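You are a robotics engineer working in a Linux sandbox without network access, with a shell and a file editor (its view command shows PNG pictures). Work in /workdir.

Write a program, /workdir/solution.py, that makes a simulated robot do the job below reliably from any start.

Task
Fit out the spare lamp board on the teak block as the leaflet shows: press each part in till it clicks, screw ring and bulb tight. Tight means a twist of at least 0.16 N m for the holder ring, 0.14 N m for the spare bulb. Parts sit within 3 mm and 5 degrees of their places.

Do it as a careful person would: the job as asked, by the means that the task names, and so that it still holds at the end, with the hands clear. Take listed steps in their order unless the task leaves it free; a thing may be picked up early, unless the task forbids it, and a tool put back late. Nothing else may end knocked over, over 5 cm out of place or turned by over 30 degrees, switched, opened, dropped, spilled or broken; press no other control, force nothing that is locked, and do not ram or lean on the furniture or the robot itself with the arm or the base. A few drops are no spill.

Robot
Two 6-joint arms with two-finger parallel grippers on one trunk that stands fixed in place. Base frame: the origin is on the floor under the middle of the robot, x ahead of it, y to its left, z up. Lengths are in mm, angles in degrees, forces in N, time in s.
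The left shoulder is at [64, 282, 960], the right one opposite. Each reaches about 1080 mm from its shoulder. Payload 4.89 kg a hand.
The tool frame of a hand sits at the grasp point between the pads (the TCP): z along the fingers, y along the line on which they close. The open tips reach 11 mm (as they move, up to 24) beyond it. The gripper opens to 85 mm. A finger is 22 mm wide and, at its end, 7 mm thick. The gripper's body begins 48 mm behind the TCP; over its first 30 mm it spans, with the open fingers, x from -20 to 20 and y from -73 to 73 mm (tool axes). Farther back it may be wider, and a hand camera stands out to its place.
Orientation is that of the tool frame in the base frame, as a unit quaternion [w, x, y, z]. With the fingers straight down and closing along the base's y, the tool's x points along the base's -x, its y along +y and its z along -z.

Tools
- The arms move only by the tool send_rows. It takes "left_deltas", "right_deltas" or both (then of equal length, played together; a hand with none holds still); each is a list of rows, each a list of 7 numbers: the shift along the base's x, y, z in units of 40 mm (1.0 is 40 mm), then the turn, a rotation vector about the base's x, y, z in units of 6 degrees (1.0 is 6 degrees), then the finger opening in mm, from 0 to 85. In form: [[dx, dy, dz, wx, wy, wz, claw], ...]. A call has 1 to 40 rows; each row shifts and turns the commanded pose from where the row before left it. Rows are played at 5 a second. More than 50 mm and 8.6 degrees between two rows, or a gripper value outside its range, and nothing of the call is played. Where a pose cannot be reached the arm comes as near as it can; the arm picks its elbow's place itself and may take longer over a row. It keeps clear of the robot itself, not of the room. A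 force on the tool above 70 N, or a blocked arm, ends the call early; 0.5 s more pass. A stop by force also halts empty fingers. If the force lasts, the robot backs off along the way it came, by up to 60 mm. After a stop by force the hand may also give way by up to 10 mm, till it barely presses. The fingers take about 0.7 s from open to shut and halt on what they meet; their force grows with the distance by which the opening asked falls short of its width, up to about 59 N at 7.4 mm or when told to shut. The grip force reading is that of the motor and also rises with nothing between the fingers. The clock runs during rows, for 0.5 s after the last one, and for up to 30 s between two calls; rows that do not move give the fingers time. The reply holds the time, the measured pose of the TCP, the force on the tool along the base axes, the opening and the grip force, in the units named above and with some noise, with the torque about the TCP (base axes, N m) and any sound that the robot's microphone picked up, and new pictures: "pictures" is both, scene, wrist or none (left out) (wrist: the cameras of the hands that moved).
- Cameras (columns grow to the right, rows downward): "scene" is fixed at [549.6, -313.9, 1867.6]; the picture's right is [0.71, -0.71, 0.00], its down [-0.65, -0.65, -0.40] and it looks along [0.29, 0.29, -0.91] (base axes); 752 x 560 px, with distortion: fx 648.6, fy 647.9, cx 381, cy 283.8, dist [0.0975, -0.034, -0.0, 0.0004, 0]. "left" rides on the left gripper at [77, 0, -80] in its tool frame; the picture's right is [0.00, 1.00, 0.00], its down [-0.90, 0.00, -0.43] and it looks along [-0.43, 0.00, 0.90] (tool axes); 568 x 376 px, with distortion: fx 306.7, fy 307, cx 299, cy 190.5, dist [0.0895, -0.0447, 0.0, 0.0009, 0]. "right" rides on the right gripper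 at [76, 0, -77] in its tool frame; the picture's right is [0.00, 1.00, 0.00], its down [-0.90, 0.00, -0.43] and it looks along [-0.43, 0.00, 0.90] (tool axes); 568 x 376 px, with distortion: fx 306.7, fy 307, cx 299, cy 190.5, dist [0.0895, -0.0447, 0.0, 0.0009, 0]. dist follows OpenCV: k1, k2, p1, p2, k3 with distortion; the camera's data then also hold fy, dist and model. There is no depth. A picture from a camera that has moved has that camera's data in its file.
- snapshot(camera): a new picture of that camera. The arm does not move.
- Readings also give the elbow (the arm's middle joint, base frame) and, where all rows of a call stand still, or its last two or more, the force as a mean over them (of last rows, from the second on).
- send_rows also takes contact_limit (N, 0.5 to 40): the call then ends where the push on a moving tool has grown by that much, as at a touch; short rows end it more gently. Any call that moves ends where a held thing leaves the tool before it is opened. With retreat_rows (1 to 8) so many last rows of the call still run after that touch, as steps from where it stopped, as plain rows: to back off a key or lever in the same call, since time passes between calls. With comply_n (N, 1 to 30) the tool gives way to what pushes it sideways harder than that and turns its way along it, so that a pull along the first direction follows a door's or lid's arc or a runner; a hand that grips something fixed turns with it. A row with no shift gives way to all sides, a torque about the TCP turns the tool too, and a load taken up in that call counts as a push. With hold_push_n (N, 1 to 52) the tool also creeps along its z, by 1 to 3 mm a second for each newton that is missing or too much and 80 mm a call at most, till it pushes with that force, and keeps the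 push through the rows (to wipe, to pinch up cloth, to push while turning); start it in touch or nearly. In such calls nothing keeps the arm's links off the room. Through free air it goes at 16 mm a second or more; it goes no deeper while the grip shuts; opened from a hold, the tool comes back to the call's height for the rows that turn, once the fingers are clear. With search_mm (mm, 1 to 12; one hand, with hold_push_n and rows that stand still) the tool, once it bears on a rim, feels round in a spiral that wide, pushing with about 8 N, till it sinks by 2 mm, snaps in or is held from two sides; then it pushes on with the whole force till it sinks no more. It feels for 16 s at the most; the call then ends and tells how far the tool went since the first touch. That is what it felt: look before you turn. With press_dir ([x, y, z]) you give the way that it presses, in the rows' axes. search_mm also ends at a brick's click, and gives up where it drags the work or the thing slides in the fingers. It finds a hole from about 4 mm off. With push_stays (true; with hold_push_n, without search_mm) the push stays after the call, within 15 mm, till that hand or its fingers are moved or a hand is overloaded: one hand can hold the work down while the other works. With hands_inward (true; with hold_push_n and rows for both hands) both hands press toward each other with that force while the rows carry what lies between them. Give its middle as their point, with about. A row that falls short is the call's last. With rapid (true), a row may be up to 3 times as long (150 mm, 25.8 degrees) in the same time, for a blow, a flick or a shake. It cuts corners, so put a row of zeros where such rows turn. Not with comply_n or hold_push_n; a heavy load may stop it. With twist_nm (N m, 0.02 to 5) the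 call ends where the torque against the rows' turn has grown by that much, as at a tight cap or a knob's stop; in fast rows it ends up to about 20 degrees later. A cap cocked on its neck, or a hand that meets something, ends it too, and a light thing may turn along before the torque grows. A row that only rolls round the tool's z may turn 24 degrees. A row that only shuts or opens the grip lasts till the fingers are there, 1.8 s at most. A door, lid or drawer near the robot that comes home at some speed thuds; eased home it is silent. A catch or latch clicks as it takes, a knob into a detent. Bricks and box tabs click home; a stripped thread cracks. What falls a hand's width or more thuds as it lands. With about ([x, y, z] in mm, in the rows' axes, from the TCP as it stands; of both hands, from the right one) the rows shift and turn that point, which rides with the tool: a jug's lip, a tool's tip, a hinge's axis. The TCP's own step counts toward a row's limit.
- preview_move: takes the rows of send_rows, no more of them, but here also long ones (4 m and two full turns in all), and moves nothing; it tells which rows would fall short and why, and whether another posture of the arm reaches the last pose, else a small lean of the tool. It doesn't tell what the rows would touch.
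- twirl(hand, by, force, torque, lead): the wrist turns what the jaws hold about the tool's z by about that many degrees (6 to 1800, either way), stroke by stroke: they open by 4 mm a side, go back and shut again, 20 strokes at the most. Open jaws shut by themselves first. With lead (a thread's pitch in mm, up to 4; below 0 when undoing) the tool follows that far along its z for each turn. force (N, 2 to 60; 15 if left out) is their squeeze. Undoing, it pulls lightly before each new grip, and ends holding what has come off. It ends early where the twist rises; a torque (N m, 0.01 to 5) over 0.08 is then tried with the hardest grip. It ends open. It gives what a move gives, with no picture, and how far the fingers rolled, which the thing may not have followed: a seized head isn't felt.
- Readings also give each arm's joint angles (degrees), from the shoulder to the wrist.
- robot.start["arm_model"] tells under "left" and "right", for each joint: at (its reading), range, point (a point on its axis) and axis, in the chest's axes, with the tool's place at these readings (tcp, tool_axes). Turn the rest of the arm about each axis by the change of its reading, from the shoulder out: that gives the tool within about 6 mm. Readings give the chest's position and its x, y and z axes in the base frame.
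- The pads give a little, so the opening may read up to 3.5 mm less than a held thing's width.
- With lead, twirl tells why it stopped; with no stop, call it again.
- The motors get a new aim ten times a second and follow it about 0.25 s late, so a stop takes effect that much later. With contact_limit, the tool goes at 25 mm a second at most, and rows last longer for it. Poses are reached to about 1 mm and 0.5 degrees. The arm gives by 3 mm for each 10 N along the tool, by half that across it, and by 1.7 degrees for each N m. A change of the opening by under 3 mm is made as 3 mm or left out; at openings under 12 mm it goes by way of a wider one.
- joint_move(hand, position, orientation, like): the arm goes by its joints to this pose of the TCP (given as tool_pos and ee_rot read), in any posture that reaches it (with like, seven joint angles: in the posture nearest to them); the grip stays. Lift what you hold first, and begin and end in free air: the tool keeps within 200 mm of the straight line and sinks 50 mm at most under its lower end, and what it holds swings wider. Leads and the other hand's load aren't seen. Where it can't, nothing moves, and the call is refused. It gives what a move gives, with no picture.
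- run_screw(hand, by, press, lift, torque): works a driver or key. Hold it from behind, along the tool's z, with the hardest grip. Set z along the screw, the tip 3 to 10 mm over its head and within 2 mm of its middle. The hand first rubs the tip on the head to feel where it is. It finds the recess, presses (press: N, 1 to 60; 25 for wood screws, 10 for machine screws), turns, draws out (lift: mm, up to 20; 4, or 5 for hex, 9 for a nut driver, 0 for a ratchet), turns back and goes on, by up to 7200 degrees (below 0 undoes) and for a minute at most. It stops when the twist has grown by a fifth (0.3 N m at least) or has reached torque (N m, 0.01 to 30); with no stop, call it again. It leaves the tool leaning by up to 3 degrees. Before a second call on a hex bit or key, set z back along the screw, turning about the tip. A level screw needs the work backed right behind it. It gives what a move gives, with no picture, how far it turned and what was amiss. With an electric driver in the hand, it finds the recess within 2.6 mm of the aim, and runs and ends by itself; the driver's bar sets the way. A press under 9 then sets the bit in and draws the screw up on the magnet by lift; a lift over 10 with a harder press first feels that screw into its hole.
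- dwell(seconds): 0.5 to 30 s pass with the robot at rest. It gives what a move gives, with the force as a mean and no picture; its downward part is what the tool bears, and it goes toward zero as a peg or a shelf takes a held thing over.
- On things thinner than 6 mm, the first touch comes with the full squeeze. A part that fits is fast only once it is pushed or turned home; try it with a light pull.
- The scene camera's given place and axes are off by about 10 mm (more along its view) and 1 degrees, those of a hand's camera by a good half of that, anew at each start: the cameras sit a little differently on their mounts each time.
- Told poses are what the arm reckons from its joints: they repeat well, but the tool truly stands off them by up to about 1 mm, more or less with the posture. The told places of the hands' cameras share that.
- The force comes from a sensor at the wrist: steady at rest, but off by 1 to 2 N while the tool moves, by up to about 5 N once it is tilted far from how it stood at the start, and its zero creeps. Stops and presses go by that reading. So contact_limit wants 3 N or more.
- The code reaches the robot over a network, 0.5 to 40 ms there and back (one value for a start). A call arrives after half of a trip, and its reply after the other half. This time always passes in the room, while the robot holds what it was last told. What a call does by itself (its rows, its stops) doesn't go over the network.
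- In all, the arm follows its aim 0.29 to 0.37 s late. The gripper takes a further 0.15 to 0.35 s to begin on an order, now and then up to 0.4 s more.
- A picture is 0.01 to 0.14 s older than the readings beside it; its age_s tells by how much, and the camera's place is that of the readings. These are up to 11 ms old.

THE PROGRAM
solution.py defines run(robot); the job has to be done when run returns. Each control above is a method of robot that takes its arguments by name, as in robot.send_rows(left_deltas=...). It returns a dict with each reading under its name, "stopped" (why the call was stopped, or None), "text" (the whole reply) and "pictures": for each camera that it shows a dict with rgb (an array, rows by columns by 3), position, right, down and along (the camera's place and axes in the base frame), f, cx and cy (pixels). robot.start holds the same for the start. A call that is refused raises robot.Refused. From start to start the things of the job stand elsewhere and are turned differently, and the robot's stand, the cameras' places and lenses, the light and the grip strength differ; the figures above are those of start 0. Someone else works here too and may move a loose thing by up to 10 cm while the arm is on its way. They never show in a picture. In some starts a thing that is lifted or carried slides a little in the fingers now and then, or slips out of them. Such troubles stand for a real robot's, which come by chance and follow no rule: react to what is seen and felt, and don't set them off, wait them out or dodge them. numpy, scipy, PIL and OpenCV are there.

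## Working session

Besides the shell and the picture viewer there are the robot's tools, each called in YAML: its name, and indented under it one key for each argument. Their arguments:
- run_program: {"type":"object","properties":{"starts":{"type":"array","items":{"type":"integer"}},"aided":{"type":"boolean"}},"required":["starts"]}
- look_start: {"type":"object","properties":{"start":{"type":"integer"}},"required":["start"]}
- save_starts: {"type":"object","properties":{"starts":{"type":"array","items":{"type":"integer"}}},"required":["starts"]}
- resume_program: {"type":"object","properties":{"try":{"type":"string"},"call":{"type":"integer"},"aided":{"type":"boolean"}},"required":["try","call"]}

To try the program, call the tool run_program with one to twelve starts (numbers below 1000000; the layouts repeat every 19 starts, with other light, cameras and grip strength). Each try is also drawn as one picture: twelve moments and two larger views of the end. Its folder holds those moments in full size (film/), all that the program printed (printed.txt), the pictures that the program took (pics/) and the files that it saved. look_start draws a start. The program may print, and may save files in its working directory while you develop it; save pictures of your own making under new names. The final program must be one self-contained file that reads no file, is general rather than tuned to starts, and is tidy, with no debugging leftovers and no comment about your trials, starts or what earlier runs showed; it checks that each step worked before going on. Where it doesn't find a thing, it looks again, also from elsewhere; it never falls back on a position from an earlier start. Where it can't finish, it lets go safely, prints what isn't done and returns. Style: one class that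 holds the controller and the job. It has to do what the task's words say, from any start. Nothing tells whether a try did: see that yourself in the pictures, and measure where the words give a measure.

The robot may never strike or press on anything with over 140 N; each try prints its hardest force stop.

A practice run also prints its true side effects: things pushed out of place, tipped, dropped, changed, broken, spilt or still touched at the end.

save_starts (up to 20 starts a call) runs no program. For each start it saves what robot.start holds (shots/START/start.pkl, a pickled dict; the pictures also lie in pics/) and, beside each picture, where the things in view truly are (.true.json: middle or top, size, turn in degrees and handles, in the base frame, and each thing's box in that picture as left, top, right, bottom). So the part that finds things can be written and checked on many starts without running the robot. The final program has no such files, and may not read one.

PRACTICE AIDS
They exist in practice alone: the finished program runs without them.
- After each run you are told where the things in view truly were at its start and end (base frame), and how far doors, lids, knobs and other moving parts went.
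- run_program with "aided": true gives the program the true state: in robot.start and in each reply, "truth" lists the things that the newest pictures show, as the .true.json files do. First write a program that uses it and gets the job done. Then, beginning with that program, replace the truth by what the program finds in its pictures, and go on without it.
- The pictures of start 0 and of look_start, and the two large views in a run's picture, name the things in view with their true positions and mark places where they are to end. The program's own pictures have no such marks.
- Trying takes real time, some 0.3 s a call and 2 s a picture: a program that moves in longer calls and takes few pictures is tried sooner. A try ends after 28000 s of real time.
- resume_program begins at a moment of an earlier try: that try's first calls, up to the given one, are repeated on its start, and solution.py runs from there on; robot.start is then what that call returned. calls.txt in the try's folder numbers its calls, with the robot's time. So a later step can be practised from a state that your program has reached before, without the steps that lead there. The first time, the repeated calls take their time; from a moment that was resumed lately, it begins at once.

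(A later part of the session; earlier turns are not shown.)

```bash
cd /workdir; cat src/c_shapes.py src/d_parts.py src/e_fit.py
```

```text
# ---------------------------------------------------------------- shapes

PAINTS = ("white", "cream", "grey", "dark", "red", "blue", "brown", "teak", "pine", "brass", "any")
SPACING = 2.0


def spread(start, end, spacing=SPACING):
    count = max(1, int(norm(np.subtract(end, start)) / spacing + 0.43))
    return start + np.subtract(end, start) * ((np.arange(count) + 0.5) / count)[:, None]


def table_of(*columns):
    """Rows made of columns, each given once or for every row."""
    columns = [np.atleast_2d(np.asarray(column, float)) for column in columns]
    count = max(len(column) for column in columns)
    return np.hstack([np.broadcast_to(column, (count, column.shape[1])) for column in columns])


def box(paint, width, length, bottom, top, bevel=0.0, at=(0, 0), slope=0):
    """A box with rounded edges.

    A solid has a signed distance, edge rows (point, tangent, the two faces' normals, radius,
    how well the edge shows from the front, paint) and skin rows (point, normal, paint).
    """
    frame = pose((*at, (bottom + top) / 2), turn(slope * X))
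    back, axes = inverse(frame), frame[:3, :3].T
    core = np.array([width, length, top - bottom]) / 2 - bevel
    edges, skin = [], []
    for i, j, k in ((0, 1, 2), (1, 2, 0), (2, 0, 1)):
        along = axes[i] * core[i]
        for a, b in product((1, -1), repeat=2):
            middle = frame[:3, 3] + a * axes[j] * core[j] + b * axes[k] * core[k]
            edges.append(table_of(spread(middle - along, middle + along), axes[i], a * axes[j], b * axes[k],
                                  bevel, 0.5 / (1 + bevel ** 2), PAINTS.index(paint)))
        first, second = (spread(-axes[n] * core[n], axes[n] * core[n], 3) for n in (j, k))
        face = frame[:3, 3] + (first[:, None] + second).reshape(-1, 3)
        for a in (1, -1):
            skin.append(table_of(face + a * axes[i] * (core[i] + bevel), a * axes[i], PAINTS.index(paint)))

    def distance(points):
        beyond = np.abs(carry(back, points)) - core
        deepest = np.maximum(np.maximum(beyond[..., 0], beyond[..., 1]), beyond[..., 2])
        return norm(np.maximum(beyond, 0)) + np.minimum(deepest, 0) - bevel
    return Record(distance=distance, edges=np.vstack(edges), skin=np.vstack(skin))


def lathe(paint, profile, at=(0, 0)):
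    """A solid turned from a convex profile of (radius, height) corners, outward first."""
    profile, origin = np.array(profile, float), np.array([*at, 0.0])
    ahead = np.roll(profile, -1, 0)
    normals = unit((ahead - profile)[:, ::-1] * [1, -1])
    count = int(np.clip(2 * np.pi * profile[:, 0].max() / SPACING, 10, 64))
    out = circle(count)
    half_step = turn(180 / count * Z)
    edges, skin = [], []

    def swept(flat, spokes=out):
        return flat[0] * spokes + flat[1] * Z
    for corner, end, normal, before in zip(profile, ahead, normals, np.roll(normals, 1, 0)):
        if corner[0] > 0:
            edges.append(table_of(origin + swept(corner), np.cross(Z, out), swept(normal), swept(before),
                                  0, 0.5 * (normal @ before < 0.5), PAINTS.index(paint)))
        if normal[0] > 0.01:
            edges += [table_of(origin + swept(point), swept(unit(end - corner)), swept(normal, out @ half_step),
                               swept(normal, out @ half_step.T), 0, 0, PAINTS.index(paint))
                      for point in spread(corner, end)]
        if max(corner[0], end[0]) > 0:
            for point in spread(corner, end, 3):
                spokes = circle(int(2 * point[0]) + 1)
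                skin.append(table_of(origin + swept(point, spokes), swept(normal, spokes), PAINTS.index(paint)))
    faces = [(normal, normal @ corner) for normal, corner, end in zip(normals, profile, ahead)
             if max(corner[0], end[0]) > 0]

    def distance(points):
        radius = np.hypot(points[..., 0] - at[0], points[..., 1] - at[1])
        return np.max([normal[0] * radius + normal[1] * points[..., 2] - level for normal, level in faces], 0)
    return Record(distance=distance, edges=np.vstack(edges), skin=np.vstack(skin))


def rod(paint, radius, bottom, top, bevel=0.0, bore=0.0, at=(0, 0)):
    """A cylinder or a tube."""
    arc = np.radians([0, 30, 60, 90] if bevel else [0])
    lower = [(radius - bevel + bevel * np.sin(a), bottom + bevel - bevel * np.cos(a)) for a in arc]
    upper = [(r, top + bottom - z) for r, z in lower[::-1]]
    return lathe(paint, [(bore, bottom), *lower, *upper, (bore, top)], at)


def arch(radius, bottom, top):
    """The profile of a dome."""
    arc = np.radians(np.arange(0, 90, 12))
    return [*zip(radius * np.cos(arc), bottom + (top - bottom) * np.sin(arc)), (0, top)]


def mark(paint, height, at, *size):
    """A round (radius) or oblong (width, length) patch or opening on a face that looks up."""
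    middle = np.array([*at, height], float)
    if len(size) == 1:
        out = circle(max(6, int(np.pi * size[0])))
        rims = [(middle + size[0] * out, np.cross(Z, out))]
    else:
        corners = middle + np.array([[1, 1, 0], [-1, 1, 0], [-1, -1, 0], [1, -1, 0]]) * [*size, 0] / 2
        rims = [(spread(a, b), unit(b - a)) for a, b in zip(corners, np.roll(corners, -1, 0))]

    def covers(points, margin):
        offset = np.abs(points - middle)
        inside = norm(offset) < size[0] + margin if len(size) == 1 else \
            (offset[:, :2] < np.divide(size, 2) + margin).all(1)
        return inside & (offset[:, 2] < 0.1)
    return Record(covers=covers, paint=PAINTS.index(paint), edges=np.vstack(
        [table_of(points, tangent, Z, Z, 0, 1, PAINTS.index(paint)) for points, tangent in rims]))


def distance_to(shape, points):
    """Signed distance of points, given in a shape's own axes, from its surface."""
    points = points + shape.middle
    return np.min([solid.distance(points) for solid in shape.solids], 0)


def make_shape(folds, solids, marks=()):
    """A thing made of solids, alike after 1/folds of a turn (0: round); its axes sit at half its height."""
    skin = np.vstack([solid.skin for solid in solids])
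    middle = Z * skin[:, 2].max() / 2
    edges = np.vstack([piece.edges for piece in (*solids, *marks)])
    for patch in marks:
        skin[patch.covers(skin[:, :3], 1), 6] = PAINTS.index("any")
        skin[patch.covers(skin[:, :3], -1), 6] = patch.paint
    edges[:, :3] -= middle
    skin[:, :3] -= middle
    shape = Record(folds=folds, solids=solids, middle=middle, edges=edges, height=2 * middle[2])
    shape.skin = skin[distance_to(shape, skin[:, :3] + 0.3 * skin[:, 3:6]) > 0]
    shape.points = np.vstack([shape.skin[:, :3], edges[edges[:, 13] > 0, :3]])
    shape.hull = shape.points[np.unique((shape.points @ sphere(300).T).argmax(0))]
    shape.radius = norm(shape.hull).max()
    return shape


def hidden(shape, points, eye):
    """Which points a shape hides from an eye, all in the shape's own axes."""
    ways = unit(eye - points)
    nearest = -dot(points, ways)
    chord = np.sqrt(np.maximum(shape.radius ** 2 - dot(points, points) + nearest ** 2, 0))
    near, far = np.maximum(nearest - chord, 0.7), np.minimum(nearest + chord, norm(eye - points))
    out = np.zeros(len(points), bool)
    check = np.flatnonzero(far > near)
    if len(check):
        steps = near[check, None] + (far - near)[check, None] * np.linspace(0, 1, 18) ** 1.6
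        out[check] = distance_to(shape, points[check, None] + ways[check, None] * steps[..., None]).min(1) < -0.15
    return out


def outline(shape, eye):
    """The edge points that show from an eye, with their outward normals across the line of sight."""
    edges = shape.edges
    sight = unit(eye - edges[:, :3])
    one, other = dot(edges[:, 6:9], sight), dot(edges[:, 9:12], sight)
    border = one * other < 0
    index = np.flatnonzero(border | ((np.minimum(one, other) > 0.12) & (edges[:, 13] > 0)))
    edges, sight, border = edges[index], sight[index], border[index]
    across = np.cross(edges[:, 3:6], sight)
    between = unit(edges[:, 6:9] + edges[:, 9:12])
    normals = unit(across) * np.where(border & (dot(across, between) < 0), -1, 1)[:, None]
    bulge = np.where(border[:, None], normals, between)
    points = edges[:, :3] + edges[:, 12:13] * bulge
    weights = norm(across) * np.where(border, 1, edges[:, 13])
    keep = (norm(across) > 0.25) & ~hidden(shape, points, eye)
    return Record(index=index[keep], points=points[keep], normals=normals[keep], bulge=bulge[keep],
                  weights=weights[keep], border=border[keep], paints=edges[keep, 14].astype(int))


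def facing_skin(shape, eye, count):
    """About so many skin rows that show from an eye, spread evenly over the picture."""
    skin = shape.skin
    facing = dot(skin[:, 3:6], unit(eye - skin[:, :3]))
    skin = skin[evenly(np.where(facing > 0.15, facing, 0) * (skin[:, 6] != PAINTS.index("any")), count)]
    return skin[~hidden(shape, skin[:, :3], eye)]


def evenly(weights, count):
    """Indices of so many rows, each taken about in step with its weight."""
    total = np.cumsum(weights)
    return np.searchsorted(total, (np.arange(count) + 0.5) / count * total[-1])


# ---------------------------------------------------------------- the things of the job

BLOCK = make_shape(
    1, [box("teak", 256, 150, 0, BLOCK_HEIGHT, 0.3)],
    [mark("any", BLOCK_HEIGHT, *opening) for opening in (
        ((-103, -39), 19.2, 37.2), ((-63, -39), 19.2, 37.2), ((-23, -39), 19.2, 37.2), ((27, -39), 33.2, 37.2),
        ((90, -39), 43.2, 43.2), ((-103, 38), 7.55), ((-50, 38), 23.2, 45.2), ((35, 38), 15.55))]
    + [mark("white", BLOCK_HEIGHT, (98, 46), 44.4, 26.4)])
SHAPES = {
    "block": BLOCK,
    "switch board": make_shape(
        1, [box("pine", 280, 180, 0, BOARD_THICKNESS), rod("pine", 11, 8, 15, bore=8, at=(95, 45))]
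        + [box("pine", 4, 44, 8, 20, at=(x, 45)) for x in (14.5, 25.5)]),
    "lamp board": make_shape(
        1, [box("pine", 200, 220, 0, BOARD_THICKNESS), rod("pine", 19, 8, 26, bore=14.5, at=(50, 70))]
        + [box("pine", 36, 4, 8, 26, at=(46, y)) for y in (-68.5, -81.5)]),
    "switch": make_shape(1, [box("dark", 18, 36, 0, 16, 1), box("white", 24, 50, 16, 27, 2),
                          box("white", 14, 28, 25.4, 30.4, 0.7, slope=7.4)]),
    "socket": make_shape(2, [box("dark", 42, 42, 0, 16, 1), box("white", 48, 56, 16, 34, 0.3)],
                         [mark("any", 34, (x, 0), 2.7) for x in (-9.5, 9.5)]),
    "regulator": make_shape(2, [box("dark", 32, 36, 0, 16, 1), box("grey", 38, 50, 16, 27.7, 2.2), rod("any", 3, 27.7, 37)],
                            [mark("white", 27.7, spot[:2], 1) for spot in 16 * circle(8)]),
    "holder": make_shape(0, [rod("dark", 13.8, 0, 11), rod("cream", 28, 11, 20, 2), rod("cream", 18, 20, 44, bore=13.9)],
                         [mark("any", 20, (0, 0), 13.9)]),
    "fuse base": make_shape(2, [box("dark", 22, 44, 0, 16, 1), box("cream", 28, 58, 16, 31, 0.3)],
                            [mark("any", 31, (0, y), 3.4, 9.6) for y in (-14, 14)]),
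    "lens": make_shape(0, [rod("dark", 6.9, 0, 14), rod("dark", 10.9, 14, 22.7), lathe("red", [(0, 22.7), *arch(9.1, 22.7, 32)])]),
    "carrier": make_shape(2, [box("cream", 22, 52, 10, 29, 3)] + [box("brass", 1.6, 8, 0, 10, at=(0, y)) for y in (-14, 14)],
                          [mark("blue", 29, (0, 0), 14, 24)]),
    "cap": make_shape(0, [rod("dark", 12.3, 0, 18, 1.2)], [mark("grey", 18, (0, 0), 8.1)]),
    "ring": make_shape(0, [rod("brown", 23.1, 0, 18, bore=18.4)]),
    "adaptor": make_shape(2, [box("blue", 38, 28, 15.2, 45, 1.3)] + [
        lathe("brass", [(0, 0), (1, 0.2), (1.9, 1.6), (1.9, 15.2), (0, 15.2)], at=(x, 0)) for x in (-9.5, 9.5)],
        [mark("any", 45, (x, 0), 2.7) for x in (-9.5, 9.5)]),
    "bulb": make_shape(0, [
        lathe("any", [(0, 0), (6.5, 0), (13.1, 6.5), (13.1, 23.5), (0, 23.5)]),
        lathe("white", [(0, 23.5), (12.9, 23.5), (24.5, 55), (26.9, 63), *arch(27.2, 72.5, 100)])]),
}


# ---------------------------------------------------------------- fitting shapes to pictures

def contrast(view):
    """Colour gradients of a view (rows, columns, 2 x 3), relative to the local brightness."""
    if not hasattr(view, "slopes"):
        image = cv2.GaussianBlur(view.rgb.astype(np.float32), (0, 0), 0.7)
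        level = cv2.GaussianBlur(image.mean(-1), (0, 0), 3)[..., None] + 40
        view.slopes = [cv2.Sobel(image, cv2.CV_32F, *order) / (8 * level) for order in ((1, 0), (0, 1))]
    return view.slopes


def in_sight(points, view, screens):
    """Which points lie in a view and are hidden neither by the fingers nor by other things."""
    if not len(points):
        return np.zeros(0, bool)
    keep = sample(view.free, pixels_of(view, points), cv2.INTER_NEAREST) > 0
    for other, where in screens:
        back = inverse(where)
        keep &= ~hidden(other, carry(back, points), carry(back, view.pose[:3, 3]))
    return keep


def sighted(shape, place, view, screens):
    """The part of a shape's outline that a view shows."""
    line = outline(shape, carry(inverse(place), view.pose[:3, 3]))
    keep = in_sight(carry(place, line.points), view, screens)
    return Record(**{name: values[keep] for name, values in vars(line).items()})


def edge_search(view, place, line, reach):
    """Looks across each outline point for the picture's edge.

    Returns the edges' offsets in mm along the normals, and their strengths from 0 to 1.
    """
    seen = inverse(view.pose) @ place
    pixels = project(view, carry(seen, line.points))
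    across = project(view, carry(seen, line.points + line.normals)) - pixels
    scale, across = norm(across), unit(across)
    offsets = np.arange(-np.ceil(2.2 * reach) - 1, np.ceil(2.2 * reach) + 1.1, 1 if reach > 1.5 else 0.5)
    spots = pixels[:, None] + offsets[:, None] * across[:, None]
    slope_x, slope_y = (sample(slope, spots, cv2.INTER_CUBIC if reach <= 1.5 else cv2.INTER_LINEAR)
                        for slope in contrast(view))
    cos, sin = across[:, :1, None], across[:, 1:, None]
    steep, aslant = norm(slope_x * cos + slope_y * sin), norm(slope_y * cos - slope_x * sin)
    left, here, right = steep[:, :-2], steep[:, 1:-1], steep[:, 2:]
    strength = np.maximum(here - 1.5 * aslant[:, 1:-1] - 0.008, 0) / (here + 0.05) * (here > left) * (here >= right)
    fine = (right - left) / np.maximum(2 * (2 * here - left - right), 1e-9)
    found = offsets[1:-1] + np.clip(fine, -1, 1) * (offsets[1] - offsets[0])
    merit = strength * np.exp(-0.5 * (found / reach) ** 2)
    rows, best = np.arange(len(pixels)), merit.argmax(1)
    return found[rows, best] / scale, merit[rows, best], scale


def refine(shape, place, views, reaches, screens=(), hold=np.zeros((6, 6))):
    """Moves a shape till its outline lies on the pictures' edges.

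    hold is the weight of the given place, for shifts (mm) and turns (radians) in the base axes.
    Returns the place and the share of the outline that was found, weighted by strength.
    """
    start, found = place, 0.0
    for step, reach in enumerate(reaches):
        if step % 3 == 0:
            lines = [(view, sighted(shape, place, view, screens)) for view in views]
            lines = [(view, line) for view, line in lines if len(line.points) > 8]
        if not lines:
            break
        rows = []
        for view, line in lines:
            offsets, merit, scale = edge_search(view, place, line, reach)
            arms, normals = line.points @ place[:3, :3].T, line.normals @ place[:3, :3].T
            rows.append(np.c_[normals, np.cross(arms, normals), offsets, merit, scale, line.weights])
        rows = np.vstack(rows)
        slopes, (offsets, merit, scale, weights) = rows[:, :6], rows[:, 6:].T
        found = merit @ weights / weights.sum()
        gone = np.r_[place[:3, 3] - start[:3, 3], np.radians(turn_vector(place[:3, :3] @ start[:3, :3].T))]
        damping = np.diag([1, 1, 1, *[shape.radius ** 2 / 2] * 3]) * 0.0005 * (weights @ scale ** 2)
        move = np.zeros(6)
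        for _ in range(3):
            trust = weights * merit * scale ** 2 / (1 + ((offsets - slopes @ move) * scale / (0.6 * reach)) ** 2)
            move = np.linalg.solve(slopes.T @ (slopes * trust[:, None]) + damping * min(reach, 2) ** 2 / 8 + hold,
                                   slopes.T @ (trust * offsets) - hold @ gone)
        place = pose(place[:3, 3] + move[:3], turn(np.degrees(move[3:])) @ place[:3, :3])
    return place, found
```

```bash
cd /workdir; cat src/f_find.py src/g_judge.py src/h_height.py
```

```text
# ---------------------------------------------------------------- finding things

TINTS = {  # warmth, greenness and brightness of each paint, and their scatter
    "white": ((0.05, 0.02, 5.24), (0.05, 0.02, 0.32)), "cream": ((0.21, 0.06, 5.06), (0.06, 0.02, 0.32)),
    "grey": ((-0.02, 0.0, 4.8), (0.04, 0.02, 0.3)), "dark": ((0.1, 0.01, 3.9), (0.13, 0.03, 0.42)),
    "red": ((1.25, -0.45, 4.16), (0.38, 0.17, 0.4)), "blue": ((-0.78, -0.05, 4.55), (0.28, 0.06, 0.4)),
    "brown": ((0.61, -0.03, 3.99), (0.17, 0.05, 0.55)), "teak": ((0.61, -0.02, 4.55), (0.22, 0.04, 0.35)),
    "pine": ((0.47, 0.07, 4.8), (0.14, 0.03, 0.28)), "brass": ((0.8, 0.18, 4.4), (0.28, 0.08, 0.5))}
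TINT_START, TINT_STEP, TINT_BINS = np.float32([-1.6, -1, 2.5]), np.float32([0.04, 0.02, 0.15]), (95, 80, 22)
HEADINGS = 6
LEVELS = np.r_[0:60:4, 60:120:12]


def tints(rgb):
    """Warmth, greenness and brightness of colours."""
    return cv2.transform(np.log(rgb.astype(np.float32) + 12),
                         np.float32([[1, 0, -1], [-1 / 2, 1, -1 / 2], [1 / 3, 1 / 3, 1 / 3]]))


def tint_bins(rgb):
    bins = ((tints(rgb) - TINT_START) / TINT_STEP).astype(int)
    return np.ravel_multi_index(np.moveaxis(bins, -1, 0), TINT_BINS, mode="clip")


def make_palette(views, cast=(0, 0, 0), doubt=0.0):
    """For each tint, how much more it speaks for each paint than for the room at large (0 to 1)."""
    room = sum(np.bincount(tint_bins(cv2.blur(view.rgb, (2, 2)))[view.free > 0], minlength=np.prod(TINT_BINS))
               for view in views).reshape(TINT_BINS)
    room = ndimage.gaussian_filter(room / room.sum(), 1.2) + 0.3 / room.size
    tint = TINT_START + TINT_STEP * (lattice(*map(np.arange, TINT_BINS)) + 0.5) - cast
    palette = np.zeros((room.size, len(PAINTS)), np.float32)
    for paint, (middle, scatter) in TINTS.items():
        off = (tint - middle) / np.hypot(scatter, doubt * np.array([0.1, 0.03, 0.3]))
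        density = (1 + dot(off, off) / 4) ** -3.5
        density /= density.sum()
        palette[:, PAINTS.index(paint)] = (density / (density + room)).ravel()
    return palette


def make_area(low, high, cell):
    """A grid over a rectangle of the table."""
    points = lattice(np.arange(low[0], high[0], cell), np.arange(low[1], high[1], cell), [0])[:, :, 0]
    return Record(low=np.array(low[:2], float), cell=cell, points=points, size=points.shape[:2])


def from_above(view, area, level, fine=1):
    """A view laid onto a level plane: the pixels for each cell of an area, or for parts of cells."""
    rows, columns = area.size
    spots = lattice(*[low + area.cell * ((np.arange(-1, count // 8 + 2) + 0.5) * 8 - 0.5)
                      for low, count in zip(area.low, area.size)], [level])[:, :, 0]
    pixels = cv2.resize(pixels_of(view, spots).astype(np.float32), None, fx=8 * fine, fy=8 * fine)
    return pixels[8 * fine:(8 + rows) * fine, 8 * fine:(8 + columns) * fine]


def clues(view, area, table):
    """Paint and edge evidence of one view, laid onto the table, and where it holds."""
    rim = 12 * area.cell
    corners = rays(view, lattice([0, view.rgb.shape[1]], [0, view.rgb.shape[0]])) @ view.pose[:3, :3].T
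    corners = view.pose[:3, 3] + corners * (view.pose[2, 3] - table) / np.maximum(-corners[:, 2:], 0.3)
    low = np.maximum(corners[:, :2].min(0), area.low - rim)
    high = np.minimum(corners[:, :2].max(0), area.points[-1, -1, :2] + rim)
    if (high - low).min() < rim:
        return None
    patch = make_area(low, high, area.cell)
    pixels = from_above(view, patch, table, 2)
    image = sample(cv2.GaussianBlur(view.rgb, (0, 0), area.cell / 4), pixels)
    valid = cv2.erode(sample(view.free, pixels, cv2.INTER_NEAREST), np.ones((5, 5), np.uint8))
    slope_y, slope_x = contrast(Record(rgb=image))
    layers = list(np.moveaxis(view.palette[tint_bins(image)][..., :-1], -1, 0))
    for cos, sin, _ in circle(2 * HEADINGS)[:HEADINGS].tolist():
        steep, aslant = norm(slope_x * cos + slope_y * sin), norm(slope_y * cos - slope_x * sin)
        strength = np.maximum(steep - 1.2 * aslant - 0.008, 0) / (steep + 0.04)
        layers.append(cv2.dilate(cv2.blur(strength, (3, 3)), np.ones((3, 3), np.uint8)))
    layers = [cv2.resize(layer * valid, patch.size[::-1], interpolation=cv2.INTER_AREA)
              for layer in (*layers, np.ones(valid.shape, np.float32))]
    return Record(eye=view.pose[:3, 3], low=patch.low, layers=np.dstack(layers))


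def evidence(views, area, table, levels):
    """The views' mean evidence for each paint and edge heading, at each level over an area."""
    found = [clue for clue in (clues(view, area, table) for view in views) if clue]
    volume = np.zeros((len(levels), len(PAINTS) - 1 + HEADINGS, *area.size), np.uint8)
    for k, level in enumerate(levels):
        total = np.zeros((*area.size, volume.shape[1] + 1), np.float32)
        for clue in found:
            scale = 1 - level / (clue.eye[2] - table)
            start = (clue.eye[:2] + (clue.low - clue.eye[:2]) * scale - area.low) / area.cell
            first = np.maximum(start, 0).astype(int)
            last = np.minimum(start + scale * np.array(clue.layers.shape[:2]), area.size).astype(int)
            if scale > 0.3 and (last > first).all():
                matrix = np.c_[scale * np.eye(2), (start - first)[::-1]]
                total[first[0]:last[0], first[1]:last[1]] += cv2.warpAffine(clue.layers, matrix, (last - first)[::-1])
        volume[k] = np.moveaxis(total[..., :-1] * (255 / (total[..., -1:] + 0.3)), -1, 0)
    return Record(volume=volume, area=area, table=table, levels=np.array(levels))


@lru_cache
def templates(kind):
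    """For each way that a thing may lie: its rotations, and points that show from above with what they show."""
    shape, out = SHAPES[kind], []
    large = shape.radius > 100
    if large:
        ups = [Z]
    elif shape.folds == 0:
        ups = turn(np.outer(np.arange(0, 181, 18), Y)) @ Z
    else:
        ups = [unit(up) for up in product((0, 1, -1, 2, -2), repeat=3) if max(np.abs(up)) == 2 and 0 in up
               and (shape.folds == 1 or up[:2] >= (0, 0))]
    for up in ups:
        line, skin = outline(shape, 600 * up), facing_skin(shape, 600 * up, 60 if large else 24)
        chosen = evenly(line.weights, 120 if large else 32)
        turns = 120 if large else 1 if shape.folds == 0 and abs(up[2]) > 0.99 else 20
        frames = pose(-(shape.hull @ up).min() * Z,
                      turn(np.outer(np.arange(turns) * 360 / turns, Z)) @ turn(swing(up, Z)))
        normals = line.normals[chosen] @ np.swapaxes(frames[:, :3, :3], 1, 2)
        headings = np.round(np.arctan2(normals[..., 1], normals[..., 0]) / np.pi * HEADINGS) % HEADINGS
        out.append(Record(frames=frames, points=carry(frames, np.vstack([skin[:, :3], line.points[chosen]])),
                          channels=table_of(skin[:, 6], len(PAINTS) - 1 + headings).astype(int)))
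    return out


def candidates(kind, field, count):
    """The spots where a thing's templates fit the evidence best, each with its likeliest places."""
    area, shape = field.area, SHAPES[kind]
    rim = int(shape.radius / area.cell) + 2
    volume = np.pad(field.volume, [(0, 0), (0, 0), (rim, rim), (rim, rim)])
    rows, columns = area.size
    ways = list(product(templates(kind), (0,) if shape.radius > 100 else (0, BOARD_THICKNESS)))
    scores, turns = np.zeros((2, len(ways), rows, columns), np.uint8)
    for way, (template, support) in enumerate(ways):
        layers = np.abs(template.points[..., 2:] + support - field.levels).argmin(-1)
        cells = np.round(template.points[..., :2] / area.cell).astype(int) + rim
        totals = np.zeros((len(cells), rows, columns), np.uint16)
        for total, spots in zip(totals, np.dstack([layers, template.channels, cells]).tolist()):
            for layer, channel, i, j in spots:
                total += volume[layer, channel, i:i + rows, j:j + columns]
        scores[way], turns[way] = totals.max(0) / layers.shape[1], totals.argmax(0)
    best = scores.max(0).astype(np.float32) + scores.mean(0) / 256
    peaks = np.argwhere(best == ndimage.maximum_filter(best, 9))
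    spots = []
    for peak in peaks[np.argsort(-best[tuple(peaks.T)])[:count]]:
        low = np.maximum(peak - 4, 0)
        near = scores[:, low[0]:peak[0] + 5, low[1]:peak[1] + 5]
        places = []
        for way in np.argsort(-near.max((1, 2)).astype(int))[:8]:
            i, j = low + np.unravel_index(near[way].argmax(), near.shape[1:])
            template, support = ways[way]
            places.append(shifted(template.frames[turns[way, i, j]], area.points[i, j] + (field.table + support) * Z))
        spots.append(places)
    return spots


def views_of(place, views, count):
    """The views that show a place best."""
    def worth(view):
        spots = carry(inverse(view.pose), place[:3, 3] + 20 * circle(6))
        return sample(view.free, project(view, spots), cv2.INTER_NEAREST).mean() * (spots[0, 2] > 30) / norm(spots[0])
    return sorted((view for view in views if worth(view) > 0), key=worth, reverse=True)[:count]


def likeness(shape, place, views, screens=()):
    """How well the pictures bear out a thing at a place, by its edges and by its paints (each 0 to 1)."""
    total, weight = np.zeros(2), 0.1
    for view in views:
        line = sighted(shape, place, view, screens)
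        skin = facing_skin(shape, carry(inverse(place), view.pose[:3, 3]), 80)
        skin = skin[in_sight(carry(place, skin[:, :3]), view, screens)]
        if len(line.points) > 8 and len(skin) > 8:
            merit = edge_search(view, place, line, 1.2)[1]
            colours = sample(view.rgb, pixels_of(view, carry(place, skin[:, :3])))
            paint = view.palette[tint_bins(colours[None])[0], skin[:, 6].astype(int)]
            total += len(skin) / 80 * np.array([merit @ line.weights / line.weights.sum(), paint.mean()])
            weight += len(skin) / 80
    return total / weight


def settle(shape, place, views, screens=(), reaches=(4, 3, 2, 2, 1.5, 1)):
    """A guessed place fitted to the pictures, and its score."""
    place = refine(shape, place, views, reaches, screens)[0]
    edges, paints = likeness(shape, place, views, screens)
    return Record(place=place, score=float(edges * (0.3 + paints)))


def mistakable(shape, place):
    """A place, and the places that look much like it: the same bulk turned another way."""
    bulk = max(shape.solids, key=lambda solid: len(solid.skin)).skin[:, :3] - shape.middle
    heart, size = (bulk.max(0) + bulk.min(0)) / 2, np.ptp(bulk, axis=0)
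    out, seen = [], set()
    for rotation in sorted(Rotation.create_group("O").as_matrix().round(), key=lambda r: -np.trace(r)):
        kind = (*rotation[:, 2], *(rotation[:, 0] if shape.folds == 1 else np.abs(rotation[:, 0]) * shape.folds))
        if kind not in seen and np.abs(np.abs(rotation) @ size - size).max() < 11:
            seen.add(kind)
            out.append(place @ pose(heart - rotation @ heart, rotation))
    return out


def overlap(one, here, other, there):
    """How deep two things reach into each other."""
    apart = norm(here[:3, 3] - there[:3, 3])
    if apart > one.radius + other.radius:
        return 0.0
    if one is other and apart < 12:
        return one.radius
    between = inverse(there) @ here
    return -min(distance_to(other, carry(between, one.points[::3])).min(),
                distance_to(one, carry(inverse(between), other.points[::3])).min(), 0)


def best_reading(shape, places, views, screens=()):
    """The best fit from guessed places and from the look-alikes of the best of them."""
    def best(guesses):
        return max((settle(shape, guess, views, screens) for guess in guesses), key=lambda fit: fit.score)
    return best(mistakable(shape, best(places).place))


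def discover(kinds, views, area, table, known):
    """Finds a thing of each listed kind in an area, clear of the known ones: a list of (kind, fit)."""
    field = evidence(views, area, table, LEVELS)
    waiting = {kind: candidates(kind, field, 30) for kind in set(kinds)}
    kinds, known, offers, found = list(kinds), list(known), [], []

    def free(kind, place, depth):
        return all(overlap(SHAPES[kind], place, *thing) < depth for thing in known)

    for least, count in ((0.5, 0), (0.42, 2), (0.33, 4)):
        for kind in set(kinds):
            left = count + kinds.count(kind)
            while left and waiting[kind]:
                places = [place for place in waiting[kind].pop(0) if free(kind, place, 7)][:6]
                if places:
                    left -= 1
                    offers.append((kind, best_reading(SHAPES[kind], places, views_of(places[0], views, 5))))
        for kind, fit in sorted(offers, key=lambda offer: -offer[1].score):
            if kind in kinds and fit.score > least and free(kind, fit.place, 5):
                kinds.remove(kind)
                known.append((SHAPES[kind], fit.place))
                found.append((kind, fit))
    return found


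# ---------------------------------------------------------------- the height of everything on the table

ROOM = make_area((300, -840), (1300, 840), 4.0)
HEIGHTS = np.r_[0:40:4, 40:96:8, 96:160:12]


def mismatch_volume(views, table):
    """For each cell and height, how much the views disagree that a surface lies there, and how many see it."""
    looks = []
    for view in views:
        tint = tints(cv2.GaussianBlur(view.rgb, (0, 0), 1.3)) - np.float32(view.cast)
        detail = tint[..., 2] - cv2.GaussianBlur(tint[..., 2], (0, 0), 6)
        looks.append(np.dstack([tint[..., 0] * 0.5, tint[..., 1], detail, view.free.astype(np.float32)]))
    cost, count = np.zeros((2, *ROOM.size, len(HEIGHTS)), np.float32)
    for k, height in enumerate(HEIGHTS):
        flats = [sample(look, from_above(view, ROOM, table + height)) for view, look in zip(views, looks)]
        valid = [(flat[..., 3] > 0.99).astype(np.float32) for flat in flats]
        seen = sum(valid)
        mean = sum(flat * ok[..., None] for flat, ok in zip(flats, valid)) / np.maximum(seen, 1)[..., None]
        off = sum(np.minimum(cv2.transform(cv2.absdiff(flat, mean), np.float32([[1, 1, 1, 0]])), 0.2) * ok
                  for flat, ok in zip(flats, valid))
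        cost[..., k], count[..., k] = cv2.blur((off + 0.08) / np.maximum(seen, 1), (3, 3)), seen
    return cost, count


def smoothed_choice(cost, step, jump):
    """The best height of each cell where changes between neighbours cost something."""
    total = np.zeros_like(cost)
    for axis, way in product((0, 1), (1, -1)):
        source, sums = (np.moveaxis(volume, axis, 0)[::way] for volume in (cost, total))
        run = np.zeros_like(source[0])
        for line, out in zip(source, sums):
            run -= run.min(-1, keepdims=True)
            best = np.minimum(run, jump)
            best[:, 1:] = np.minimum(best[:, 1:], run[:, :-1] + step)
            best[:, :-1] = np.minimum(best[:, :-1], run[:, 1:] + step)
            run = line + best
            out += run
    return total.argmin(-1)


def stamp(heights, area, shape, place):
    """Raises a height map to the top of a thing."""
    points = carry(place, shape.points)
    cells = np.round((points[:, :2] - area.low) / area.cell).astype(int)
    inside = ((cells >= 0) & (cells < area.size)).all(1)
    np.maximum.at(heights, tuple(cells[inside].T), points[inside, 2])


def disc(radius):
    steps = np.arange(-int(radius), int(radius) + 1)
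    return (norm(lattice(steps, steps)) <= radius).astype(np.uint8)


def room_heights(views, table, known):
    """The height of all but the known things, and where the table is bare.

    What the views do not settle behind the table's front edge is taken to rise steeply.
    """
    cost, count = mismatch_volume(views, table)
    choice = smoothed_choice(cost, 0.02, 0.15)
    misfit, seen = (np.take_along_axis(volume, choice[..., None], 2)[..., 0] for volume in (cost, count))
    heights, sure = HEIGHTS[choice].astype(np.float32), (seen >= 2) & (misfit < 0.1)
    covered = np.zeros(ROOM.size, np.float32)
    for thing in known:
        stamp(covered, ROOM, *thing)
    covered = cv2.dilate(covered, disc(6)) > 0
    top = ndimage.binary_opening(sure & (heights <= 4), disc(2))
    behind = np.maximum.accumulate(top | covered)
    bare = top & (heights == 0)
    heights = cv2.morphologyEx(heights * (sure & behind & ~covered), cv2.MORPH_OPEN, disc(2))
    settled = ndimage.binary_closing(sure | covered | ~behind, disc(4)) | ~behind
    settled = ndimage.binary_opening(settled, disc(3)) | ~behind
    for i in range(1, len(heights)):
        rising = ~settled[i] | (heights[i - 1] > 150)
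        heights[i, rising] = np.minimum(heights[i - 1, rising] + 2.5 * ROOM.cell, 300)
    return heights, bare
```

```bash
cd /workdir; cat lib.py base.py; cat t_find2.py | head -60; cat t_find3.py; cat t_sw.py; cat mont.py; cat runs/004_start0/solution.py; ls runs
```

```text
import glob,pickle,time,sys,os,json
for _f in sorted(glob.glob('/workdir/src/*.py')): exec(compile(open(_f).read(),_f,'exec'))
from mont import mont
np.set_printoptions(precision=2,suppress=True,linewidth=160)
def six(T): return np.r_[T[:3,3],turn_vector(T[:3,:3])]
def load(run):
    L=pickle.load(open(f'/workdir/runs/{run}/log.pkl','rb')); V=[]
    for l in L:
        h=l['cam']; v=make_view(l['pic'],h,l['read'][h+'_finger_gap'],np.eye(4)); v.tag=l['tag']; v.truth=l['truth']; v.read=l['read']; v.pic=l['pic']; V.append(v)
    return V
def draw(v,items,scale=3,r=None,centre=None):
    im=cv2.resize(v.rgb,None,fx=scale,fy=scale,interpolation=cv2.INTER_CUBIC)
    for shape,T in items:
        ln=sighted(shape,T,v,())
        if not len(ln.points): continue
        px=(pixels_of(v,carry(T,ln.points))+.5)*scale-.5
        for p,b in zip(px,ln.border): cv2.circle(im,(int(p[0]*16),int(p[1]*16)),14,(0,255,0) if b else (0,255,255),-1,cv2.LINE_AA,4)
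    if r:
        c=pixels_of(v,items[0][1][:3,3] if centre is None else centre)*scale
        im=cv2.getRectSubPix(im,(int(2*r*scale),)*2,(float(c[0]),float(c[1])))
    return im
def ortho(v,frame,w,l,step):
    g=lattice(np.arange(-l/2,l/2,step)[::-1],np.arange(-w/2,w/2,step),[0])[:,:,0][...,[1,0,2]]
    return sample(v.rgb,pixels_of(v,carry(frame,g)))
def things(v):
    return {t['name']:t for t in v.truth}
def loadc(run):
    cal=pickle.load(open('/workdir/cal.pkl','rb')); out=[]
    for v in load(run):
        w=make_view(v.pic,v.hand,v.read[v.hand+'_finger_gap'],cal[run,v.hand][0]); w.tag=v.tag; w.truth=v.truth; w.read=v.read; w.table=cal[run,v.hand][1]; out.append(w)
    return out
RUNS=[r.split('/')[-2] for r in sorted(glob.glob('/workdir/runs/00[34]*/log.pkl'))]
NAME={'switch insert':'switch','fan regulator':'regulator','regulator cap':'cap','fuse base':'fuse base','fuse carrier':'carrier','pilot lens':'lens','socket insert':'socket','two pin adaptor':'adaptor','batten holder':'holder','holder ring':'ring','spare bulb':'bulb','teak switch block':'block','switch parts board':'switch board','lamp parts board':'lamp board'}
import numpy as np, pickle, os, time
from scipy.spatial.transform import Rotation as Rot
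def q2R(q): return Rot.from_quat([q[1],q[2],q[3],q[0]]).as_matrix()
def R2q(R):
    q=Rot.from_matrix(R).as_quat(); return [float(q[3]),float(q[0]),float(q[1]),float(q[2])]
def rot(ax,deg):
    a={'x':[1,0,0],'y':[0,1,0],'z':[0,0,1]}[ax] if isinstance(ax,str) else np.array(ax)/np.linalg.norm(ax)
    return Rot.from_rotvec(np.radians(deg)*np.array(a,float)).as_matrix()
DOWN=np.diag([-1.,1,-1])
def ik(h,p,R):
    s=1 if h=='left' else -1
    b=np.array([60,420*s,960.]); w=p-242*R[:,2]-b
    phi=np.arctan2(w[1],w[0])+s*np.arcsin(134/np.hypot(w[0],w[1]))
    u=np.array([np.cos(phi),np.sin(phi),0]); n=np.array([-u[1],u[0],0])
    a=np.cross(R[:,2],n); sn=np.linalg.norm(a); a/=sn
    j=w-100*a
    return np.hypot(j@u,j[2]), np.degrees(np.arctan2(a@R[:,1],-a@R[:,0])), sn, j[2]+960
def split(R):
    z=R[:,2]; ax=np.cross([0,0,-1],z); an=np.arctan2(np.linalg.norm(ax),-z[2])
    t=ax/max(np.linalg.norm(ax),1e-9)*an
    Y=Rot.from_rotvec(-t).as_matrix()@R@DOWN
    return t,np.degrees(np.arctan2(Y[1,0],Y[0,0]))
class B:
    def __init__(s,robot):
        s.r=robot; s.last=robot.start; s.gap={h:85. for h in('left','right')}; s.log=[]
    def pose(s,h): return np.array(s.last[h+'_tool_pos']),q2R(s.last[h+'_ee_rot'])
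    def ok(s,h,p,R):
        r,j6,sn,z=ik(h,p,R); return r<812 and abs(j6)<168 and sn>.4 and z>880
    def rows(s,h,p,R,gap=None,step=45,ang=8):
        p0,R0=s.pose(h); p=np.array(p,float)
        if R is None: R=R0
        if gap is not None: s.gap[h]=gap
        t0,y0=split(R0); t1,y1=split(R)
        dj=ik(h,p,R)[1]-ik(h,p0,R0)[1]
        dy=(y1-y0+dj+180)%360-180-dj
        n=int(max(1,np.ceil(np.linalg.norm(p-p0)/step),np.ceil((abs(dy)+np.degrees(np.linalg.norm(t1-t0)))/ang)))
        rows=[];Rp=R0
        for i in range(1,n+1):
            f=i/n; Ri=Rot.from_rotvec(t0+(t1-t0)*f).as_matrix()@rot('z',y0+dy*f)@DOWN
            w=np.degrees(Rot.from_matrix(Ri@Rp.T).as_rotvec()); Rp=Ri
            rows.append([*map(float,(p-p0)/n/40),*map(float,w/6),float(s.gap[h])])
        return rows
    def move(s,h,p,R=None,gap=None,step=45,ang=8,still=1,**k):
        rows=s.rows(h,p,R,gap,step,ang); rows+=[[0]*6+[float(s.gap[h])]]*still
        while rows:
            s.last=s.r.send_rows(**{h+'_deltas':rows[:40]},**k); rows=rows[40:]
            if s.last['stopped'] or 'reach' in s.last['text']: print('STOP',s.last['stopped'],s.extra()); break
        return s.last
    def extra(s):
        return [l for l in s.last['text'].split('\n') if not l.startswith(('left_','right_','chest','time_s')) and 'joints allow' not in l]
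    def snap(s,h,tag=''):
        o=s.r.snapshot(camera=h)
        s.log.append(dict(tag=tag,cam=h,pic=o['pictures'][h],truth=o.get('truth'),read={k:v for k,v in s.last.items() if k not in('pictures','truth','text')}))
        return o
    def campose(s,h,target,dist,yaw,pitch):
        R=rot('z',yaw)@rot('y',-(pitch-25.5))@DOWN
        c=np.array([77,0,-80.]); a=np.array([-.4305,0,.9026])
        return np.array(target,float)-R@a*dist-R@c,R
    def save(s,n='log.pkl'): pickle.dump(s.log,open(n,'wb'))
from t_find import *
PARTS=[n for n in SHAPES if SHAPES[n].radius<100]
def prep(run):
    A=loadc(run); V=[v for v in A if v.tag=='survey']; table=np.mean([v.table for v in V])
    for h in HANDS:
        p=make_palette([v for v in V if v.hand==h],doubt=1)
        for v in A:
            if v.hand==h: v.palette=p
    F=evidence(V,make_area((500,-560),(1000,560),5),table,[8,36]); big={}
    hold=np.diag([0,0,1e3,1e8,1e8,0])
    for n in('block','switch board','lamp board'):
        T=candidates(n,F,1)[0][0]; big[n]=refine(SHAPES[n],T,views_of(T,V,6),(6,4,3,2,1.5,1),hold=hold)[0]
    for h in HANDS:
        vs=[v for v in V if v.hand==h]; cs=[]
        for v in vs:
            for n in('switch board','lamp board'):
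                sk=SHAPES[n].skin; P=carry(big[n],sk[sk[:,5]>.9,:3][::7]); P=P[in_sight(P,v,())]
                if len(P): cs.append(tints(sample(v.rgb,pixels_of(v,P))[None])[0])
        cast=np.median(np.vstack(cs),0)-TINTS['pine'][0]; p=make_palette(vs,cast)
        for v in A:
            if v.hand==h: v.palette=p; v.cast=cast
    return A,V,table,big
if __name__=='__main__':
  for run in RUNS[3:]:
    A,V,table,big=prep(run); TR=truths(V); t0=time.time()
    F=evidence(V,make_area((480,-600),(1010,640),2.5),table,LEVELS); t1=time.time(); print(run,[v.cast for v in V[::10]])
    C={n:candidates(n,F,12 if n=='switch' else 6) for n in PARTS}; t2=time.time(); out=[]
    for n in PARTS:
        res=[]
        for T,s in C[n]:
            vs=views_of(T,V,5); T,_=refine(SHAPES[n],T,vs,(4,3,2,2,1.5,1)); l=likeness(SHAPES[n],T,vs)
            t=min(TR[n],key=lambda t:norm(T[:3,3]-t['centre'])); d=norm(T[:3,3]-t['centre'])
            res.append((l.sum(),l,s,d,angle_between(T[:3,2],Z)-t['tilt'],[m for m in PARTS if any(norm(T[:3,3]-t['centre'])<25 for t in TR[m])]))
        res.sort(key=lambda r:-r[0]); good=[r for r in res if r[3]<4 and abs(r[4])<10]; bad=[r for r in res if r[3]>20]; k=3 if n=='switch' else 1
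        if res[0][3]>4 or abs(res[0][4])>10 or len(good)<k or (bad and bad[0][0]>good[k-1][0]-.15):
            print('  ',n,' '.join(f"[{r[1][0]:.2f}+{r[1][1]:.2f} c{r[2]:.2f} d{r[3]:.0f} t{r[4]:.0f} {''.join(m[:4] for m in r[5])}]" for r in res[:k+1]))
        else: out.append(f"{n[:4]} {good[k-1][1][0]:.2f}+{good[k-1][1][1]:.2f}")
    print('   ok',' '.join(out),f'time {t1-t0:.1f} {t2-t1:.1f} {time.time()-t2:.1f}')
from t_find2 import *
for run in RUNS:
    A,V,table,big=prep(run); TR=truths(V); t0=time.time()
    found=discover(PARTS+['switch']*2,V,make_area((480,-600),(1010,640),2.5),table,[(SHAPES[n],T) for n,T in big.items()]); out=[]
    for n,f in found:
        T=f.place; t=min(TR[n],key=lambda t:norm(T[:3,3]-t['centre'])); d=norm(T[:3,3]-t['centre']); dt=angle_between(T[:3,2],Z)-t['tilt']
        if n=='ring' and dt>90: dt=180-angle_between(T[:3,2],Z)-t['tilt']
        out.append(f"{n[:4]}{f.score:.2f}"+(f"(!d{d:.0f} t{dt:.0f})" if d>4 or abs(dt)>8 else ''))
    miss=PARTS+['switch']*2
    for n,f in found: miss.remove(n)
    print(run,' '.join(out),'MISSING' if miss else '',miss or '',f'{time.time()-t0:.0f}s')
from t_find2 import *
S=SHAPES['switch']; OUT={}
def lean(T,vs):
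    out=[]
    for v in vs:
        tot=[]
        for P in (T,T@pose(rotation=turn(180*Z))):
            ln=sighted(S,P,v,()); m=edge_search(v,P,ln,1.2)[1]; k=ln.points[:,2]+S.middle[2]>27.3
            tot.append((m*ln.weights)[k].sum())
        out.append(tot[0]-tot[1])
    return np.array(out)
ims=[]
for run in RUNS:
    A,V,table,big=prep(run)
    found=discover(PARTS+['switch']*2,V,make_area((480,-600),(1010,640),2.5),table,[(SHAPES[n],T) for n,T in big.items()]); TR=truths(V)
    OUT[run]=dict(big=big,found=[(n,f.place) for n,f in found],table=table)
    for n,f in found:
        if n!='switch': continue
        T=f.place; t=min(TR[n],key=lambda t:norm(T[:3,3]-t['centre']))
        vs=[v for v in A if v.tag=='switch insert' and norm(pixels_of(v,T[:3,3])-[299,190])<60]
        s=f"{run} tilt{t['tilt']} xz{T[2,0]:.0f} dy{wrap(np.degrees(np.arctan2(T[1,1],T[0,1]))-t['yaw']):.0f} survey {lean(T,views_of(T,V,5)).round(1)}"
        if vs:
            T2=settle(S,T,vs).place; s+=f" close {lean(T2,vs).round(1)}"
            if t['tilt']==0: ims+=[cv2.resize(draw(v,[(S,T2)],5,55),(300,300),interpolation=cv2.INTER_AREA) for v in vs]
        print(s)
pickle.dump(OUT,open('found.pkl','wb'))
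mont(ims,'v/a.png',6,1)
import sys
from PIL import Image
def mont(files,out,cols=2,scale=1.0):
    ims=[Image.open(f).convert('RGB') if isinstance(f,str) else Image.fromarray(f) for f in files]
    ims=[im.resize((int(im.width*scale),int(im.height*scale)),Image.LANCZOS) for im in ims]
    W=max(i.width for i in ims);H=max(i.height for i in ims)
    m=Image.new('RGB',(W*cols,H*((len(ims)+cols-1)//cols)))
    for i,im in enumerate(ims): m.paste(im,(W*(i%cols),H*(i//cols)))
    m.save(out)
if __name__=='__main__':
    mont(sys.argv[4:],sys.argv[1],int(sys.argv[2]),float(sys.argv[3]))
import numpy as np, pickle, os, time
from scipy.spatial.transform import Rotation as Rot
def q2R(q): return Rot.from_quat([q[1],q[2],q[3],q[0]]).as_matrix()
def R2q(R):
    q=Rot.from_matrix(R).as_quat(); return [float(q[3]),float(q[0]),float(q[1]),float(q[2])]
def rot(ax,deg):
    a={'x':[1,0,0],'y':[0,1,0],'z':[0,0,1]}[ax] if isinstance(ax,str) else np.array(ax)/np.linalg.norm(ax)
    return Rot.from_rotvec(np.radians(deg)*np.array(a,float)).as_matrix()
DOWN=np.diag([-1.,1,-1])
def ik(h,p,R):
    s=1 if h=='left' else -1
    b=np.array([60,420*s,960.]); w=p-242*R[:,2]-b
    phi=np.arctan2(w[1],w[0])+s*np.arcsin(134/np.hypot(w[0],w[1]))
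    u=np.array([np.cos(phi),np.sin(phi),0]); n=np.array([-u[1],u[0],0])
    a=np.cross(R[:,2],n); sn=np.linalg.norm(a); a/=sn
    j=w-100*a
    return np.hypot(j@u,j[2]), np.degrees(np.arctan2(a@R[:,1],-a@R[:,0])), sn, j[2]+960
def split(R):
    z=R[:,2]; ax=np.cross([0,0,-1],z); an=np.arctan2(np.linalg.norm(ax),-z[2])
    t=ax/max(np.linalg.norm(ax),1e-9)*an
    Y=Rot.from_rotvec(-t).as_matrix()@R@DOWN
    return t,np.degrees(np.arctan2(Y[1,0],Y[0,0]))
class B:
    def __init__(s,robot):
        s.r=robot; s.last=robot.start; s.gap={h:85. for h in('left','right')}; s.log=[]
    def pose(s,h): return np.array(s.last[h+'_tool_pos']),q2R(s.last[h+'_ee_rot'])
    def ok(s,h,p,R):
        r,j6,sn,z=ik(h,p,R); return r<812 and abs(j6)<168 and sn>.4 and z>880
    def rows(s,h,p,R,gap=None,step=45,ang=8):
        p0,R0=s.pose(h); p=np.array(p,float)
        if R is None: R=R0
        if gap is not None: s.gap[h]=gap
        t0,y0=split(R0); t1,y1=split(R)
        dj=ik(h,p,R)[1]-ik(h,p0,R0)[1]
        dy=(y1-y0+dj+180)%360-180-dj
        n=int(max(1,np.ceil(np.linalg.norm(p-p0)/step),np.ceil((abs(dy)+np.degrees(np.linalg.norm(t1-t0)))/ang)))
        rows=[];Rp=R0
        for i in range(1,n+1):
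            f=i/n; Ri=Rot.from_rotvec(t0+(t1-t0)*f).as_matrix()@rot('z',y0+dy*f)@DOWN
            w=np.degrees(Rot.from_matrix(Ri@Rp.T).as_rotvec()); Rp=Ri
            rows.append([*map(float,(p-p0)/n/40),*map(float,w/6),float(s.gap[h])])
        return rows
    def move(s,h,p,R=None,gap=None,step=45,ang=8,still=1,**k):
        rows=s.rows(h,p,R,gap,step,ang); rows+=[[0]*6+[float(s.gap[h])]]*still
        while rows:
            s.last=s.r.send_rows(**{h+'_deltas':rows[:40]},**k); rows=rows[40:]
            if s.last['stopped'] or 'reach' in s.last['text']: print('STOP',s.last['stopped'],s.extra()); break
        return s.last
    def extra(s):
        return [l for l in s.last['text'].split('\n') if not l.startswith(('left_','right_','chest','time_s')) and 'joints allow' not in l]
    def snap(s,h,tag=''):
        o=s.r.snapshot(camera=h)
        s.log.append(dict(tag=tag,cam=h,pic=o['pictures'][h],truth=o.get('truth'),read={k:v for k,v in s.last.items() if k not in('pictures','truth','text')}))
        return o
    def campose(s,h,target,dist,yaw,pitch):
        R=rot('z',yaw)@rot('y',-(pitch-25.5))@DOWN
        c=np.array([77,0,-80.]); a=np.array([-.4305,0,.9026])
        return np.array(target,float)-R@a*dist-R@c,R
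    def save(s,n='log.pkl'): pickle.dump(s.log,open(n,'wb'))
def look(b,h,tgt,d,yaw,pit,tag):
    p,R=b.campose(h,tgt,d,yaw,pit)
    if not b.ok(h,p,R): print('no',tag,tgt); return False
    b.move(h,p,R); b.snap(h,tag); return True
def run(robot):
    b=B(robot); t0=time.time()
    b.move('right',[480,-400,1050],DOWN)
    for h,s in(('left',1),('right',-1)):
        for x,y,d,yaw,pit in((680,450,300,0,5),(860,430,320,0,25),(780,330,300,60,15),(700,150,300,0,10),(860,110,320,0,25),(730,-20,320,-90,20),(730,110,300,-90,10),(730,230,300,-90,5),(730,350,300,-90,5),(730,470,300,-90,5)):
            look(b,h,[x,y*s,760],d,yaw*s,pit,'survey')
        k=1
        T={(t['name'],tuple(t['centre'])):t for l in b.log if l['cam']==h for t in l['truth']}
        for t in sorted(T.values(),key=lambda t:-t['centre'][1]*s):
            n=t['name'];c=t['centre']
            if not any(w in n for w in('insert','regulator','fuse','lens','adaptor','holder','bulb')) or c[1]*s<0: continue
            if n=='switch insert' and c[1]>400: continue
            rad=np.degrees(np.arctan2(c[1]-420*s,c[0]-60))
            for yaw,pit in ((-60,45),(60,45))[::k]:
                look(b,h,c,210 if n=='spare bulb' else 180,rad+yaw,pit,n)
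            k=-k
        q,Rq=b.pose(h); b.move(h,[min(q[0],760),q[1],960],DOWN,still=0)
        b.move(h,[480,400*s,1050],DOWN)
    b.save()
002_start0
003_start0
003_start10
003_start3
003_start6
004_start0
004_start1
004_start11
004_start12
004_start15
004_start2
004_start7
004_start8
005_start5
006_start5
007_start14
007_start16
008_start5
009_start5
010_start5
```

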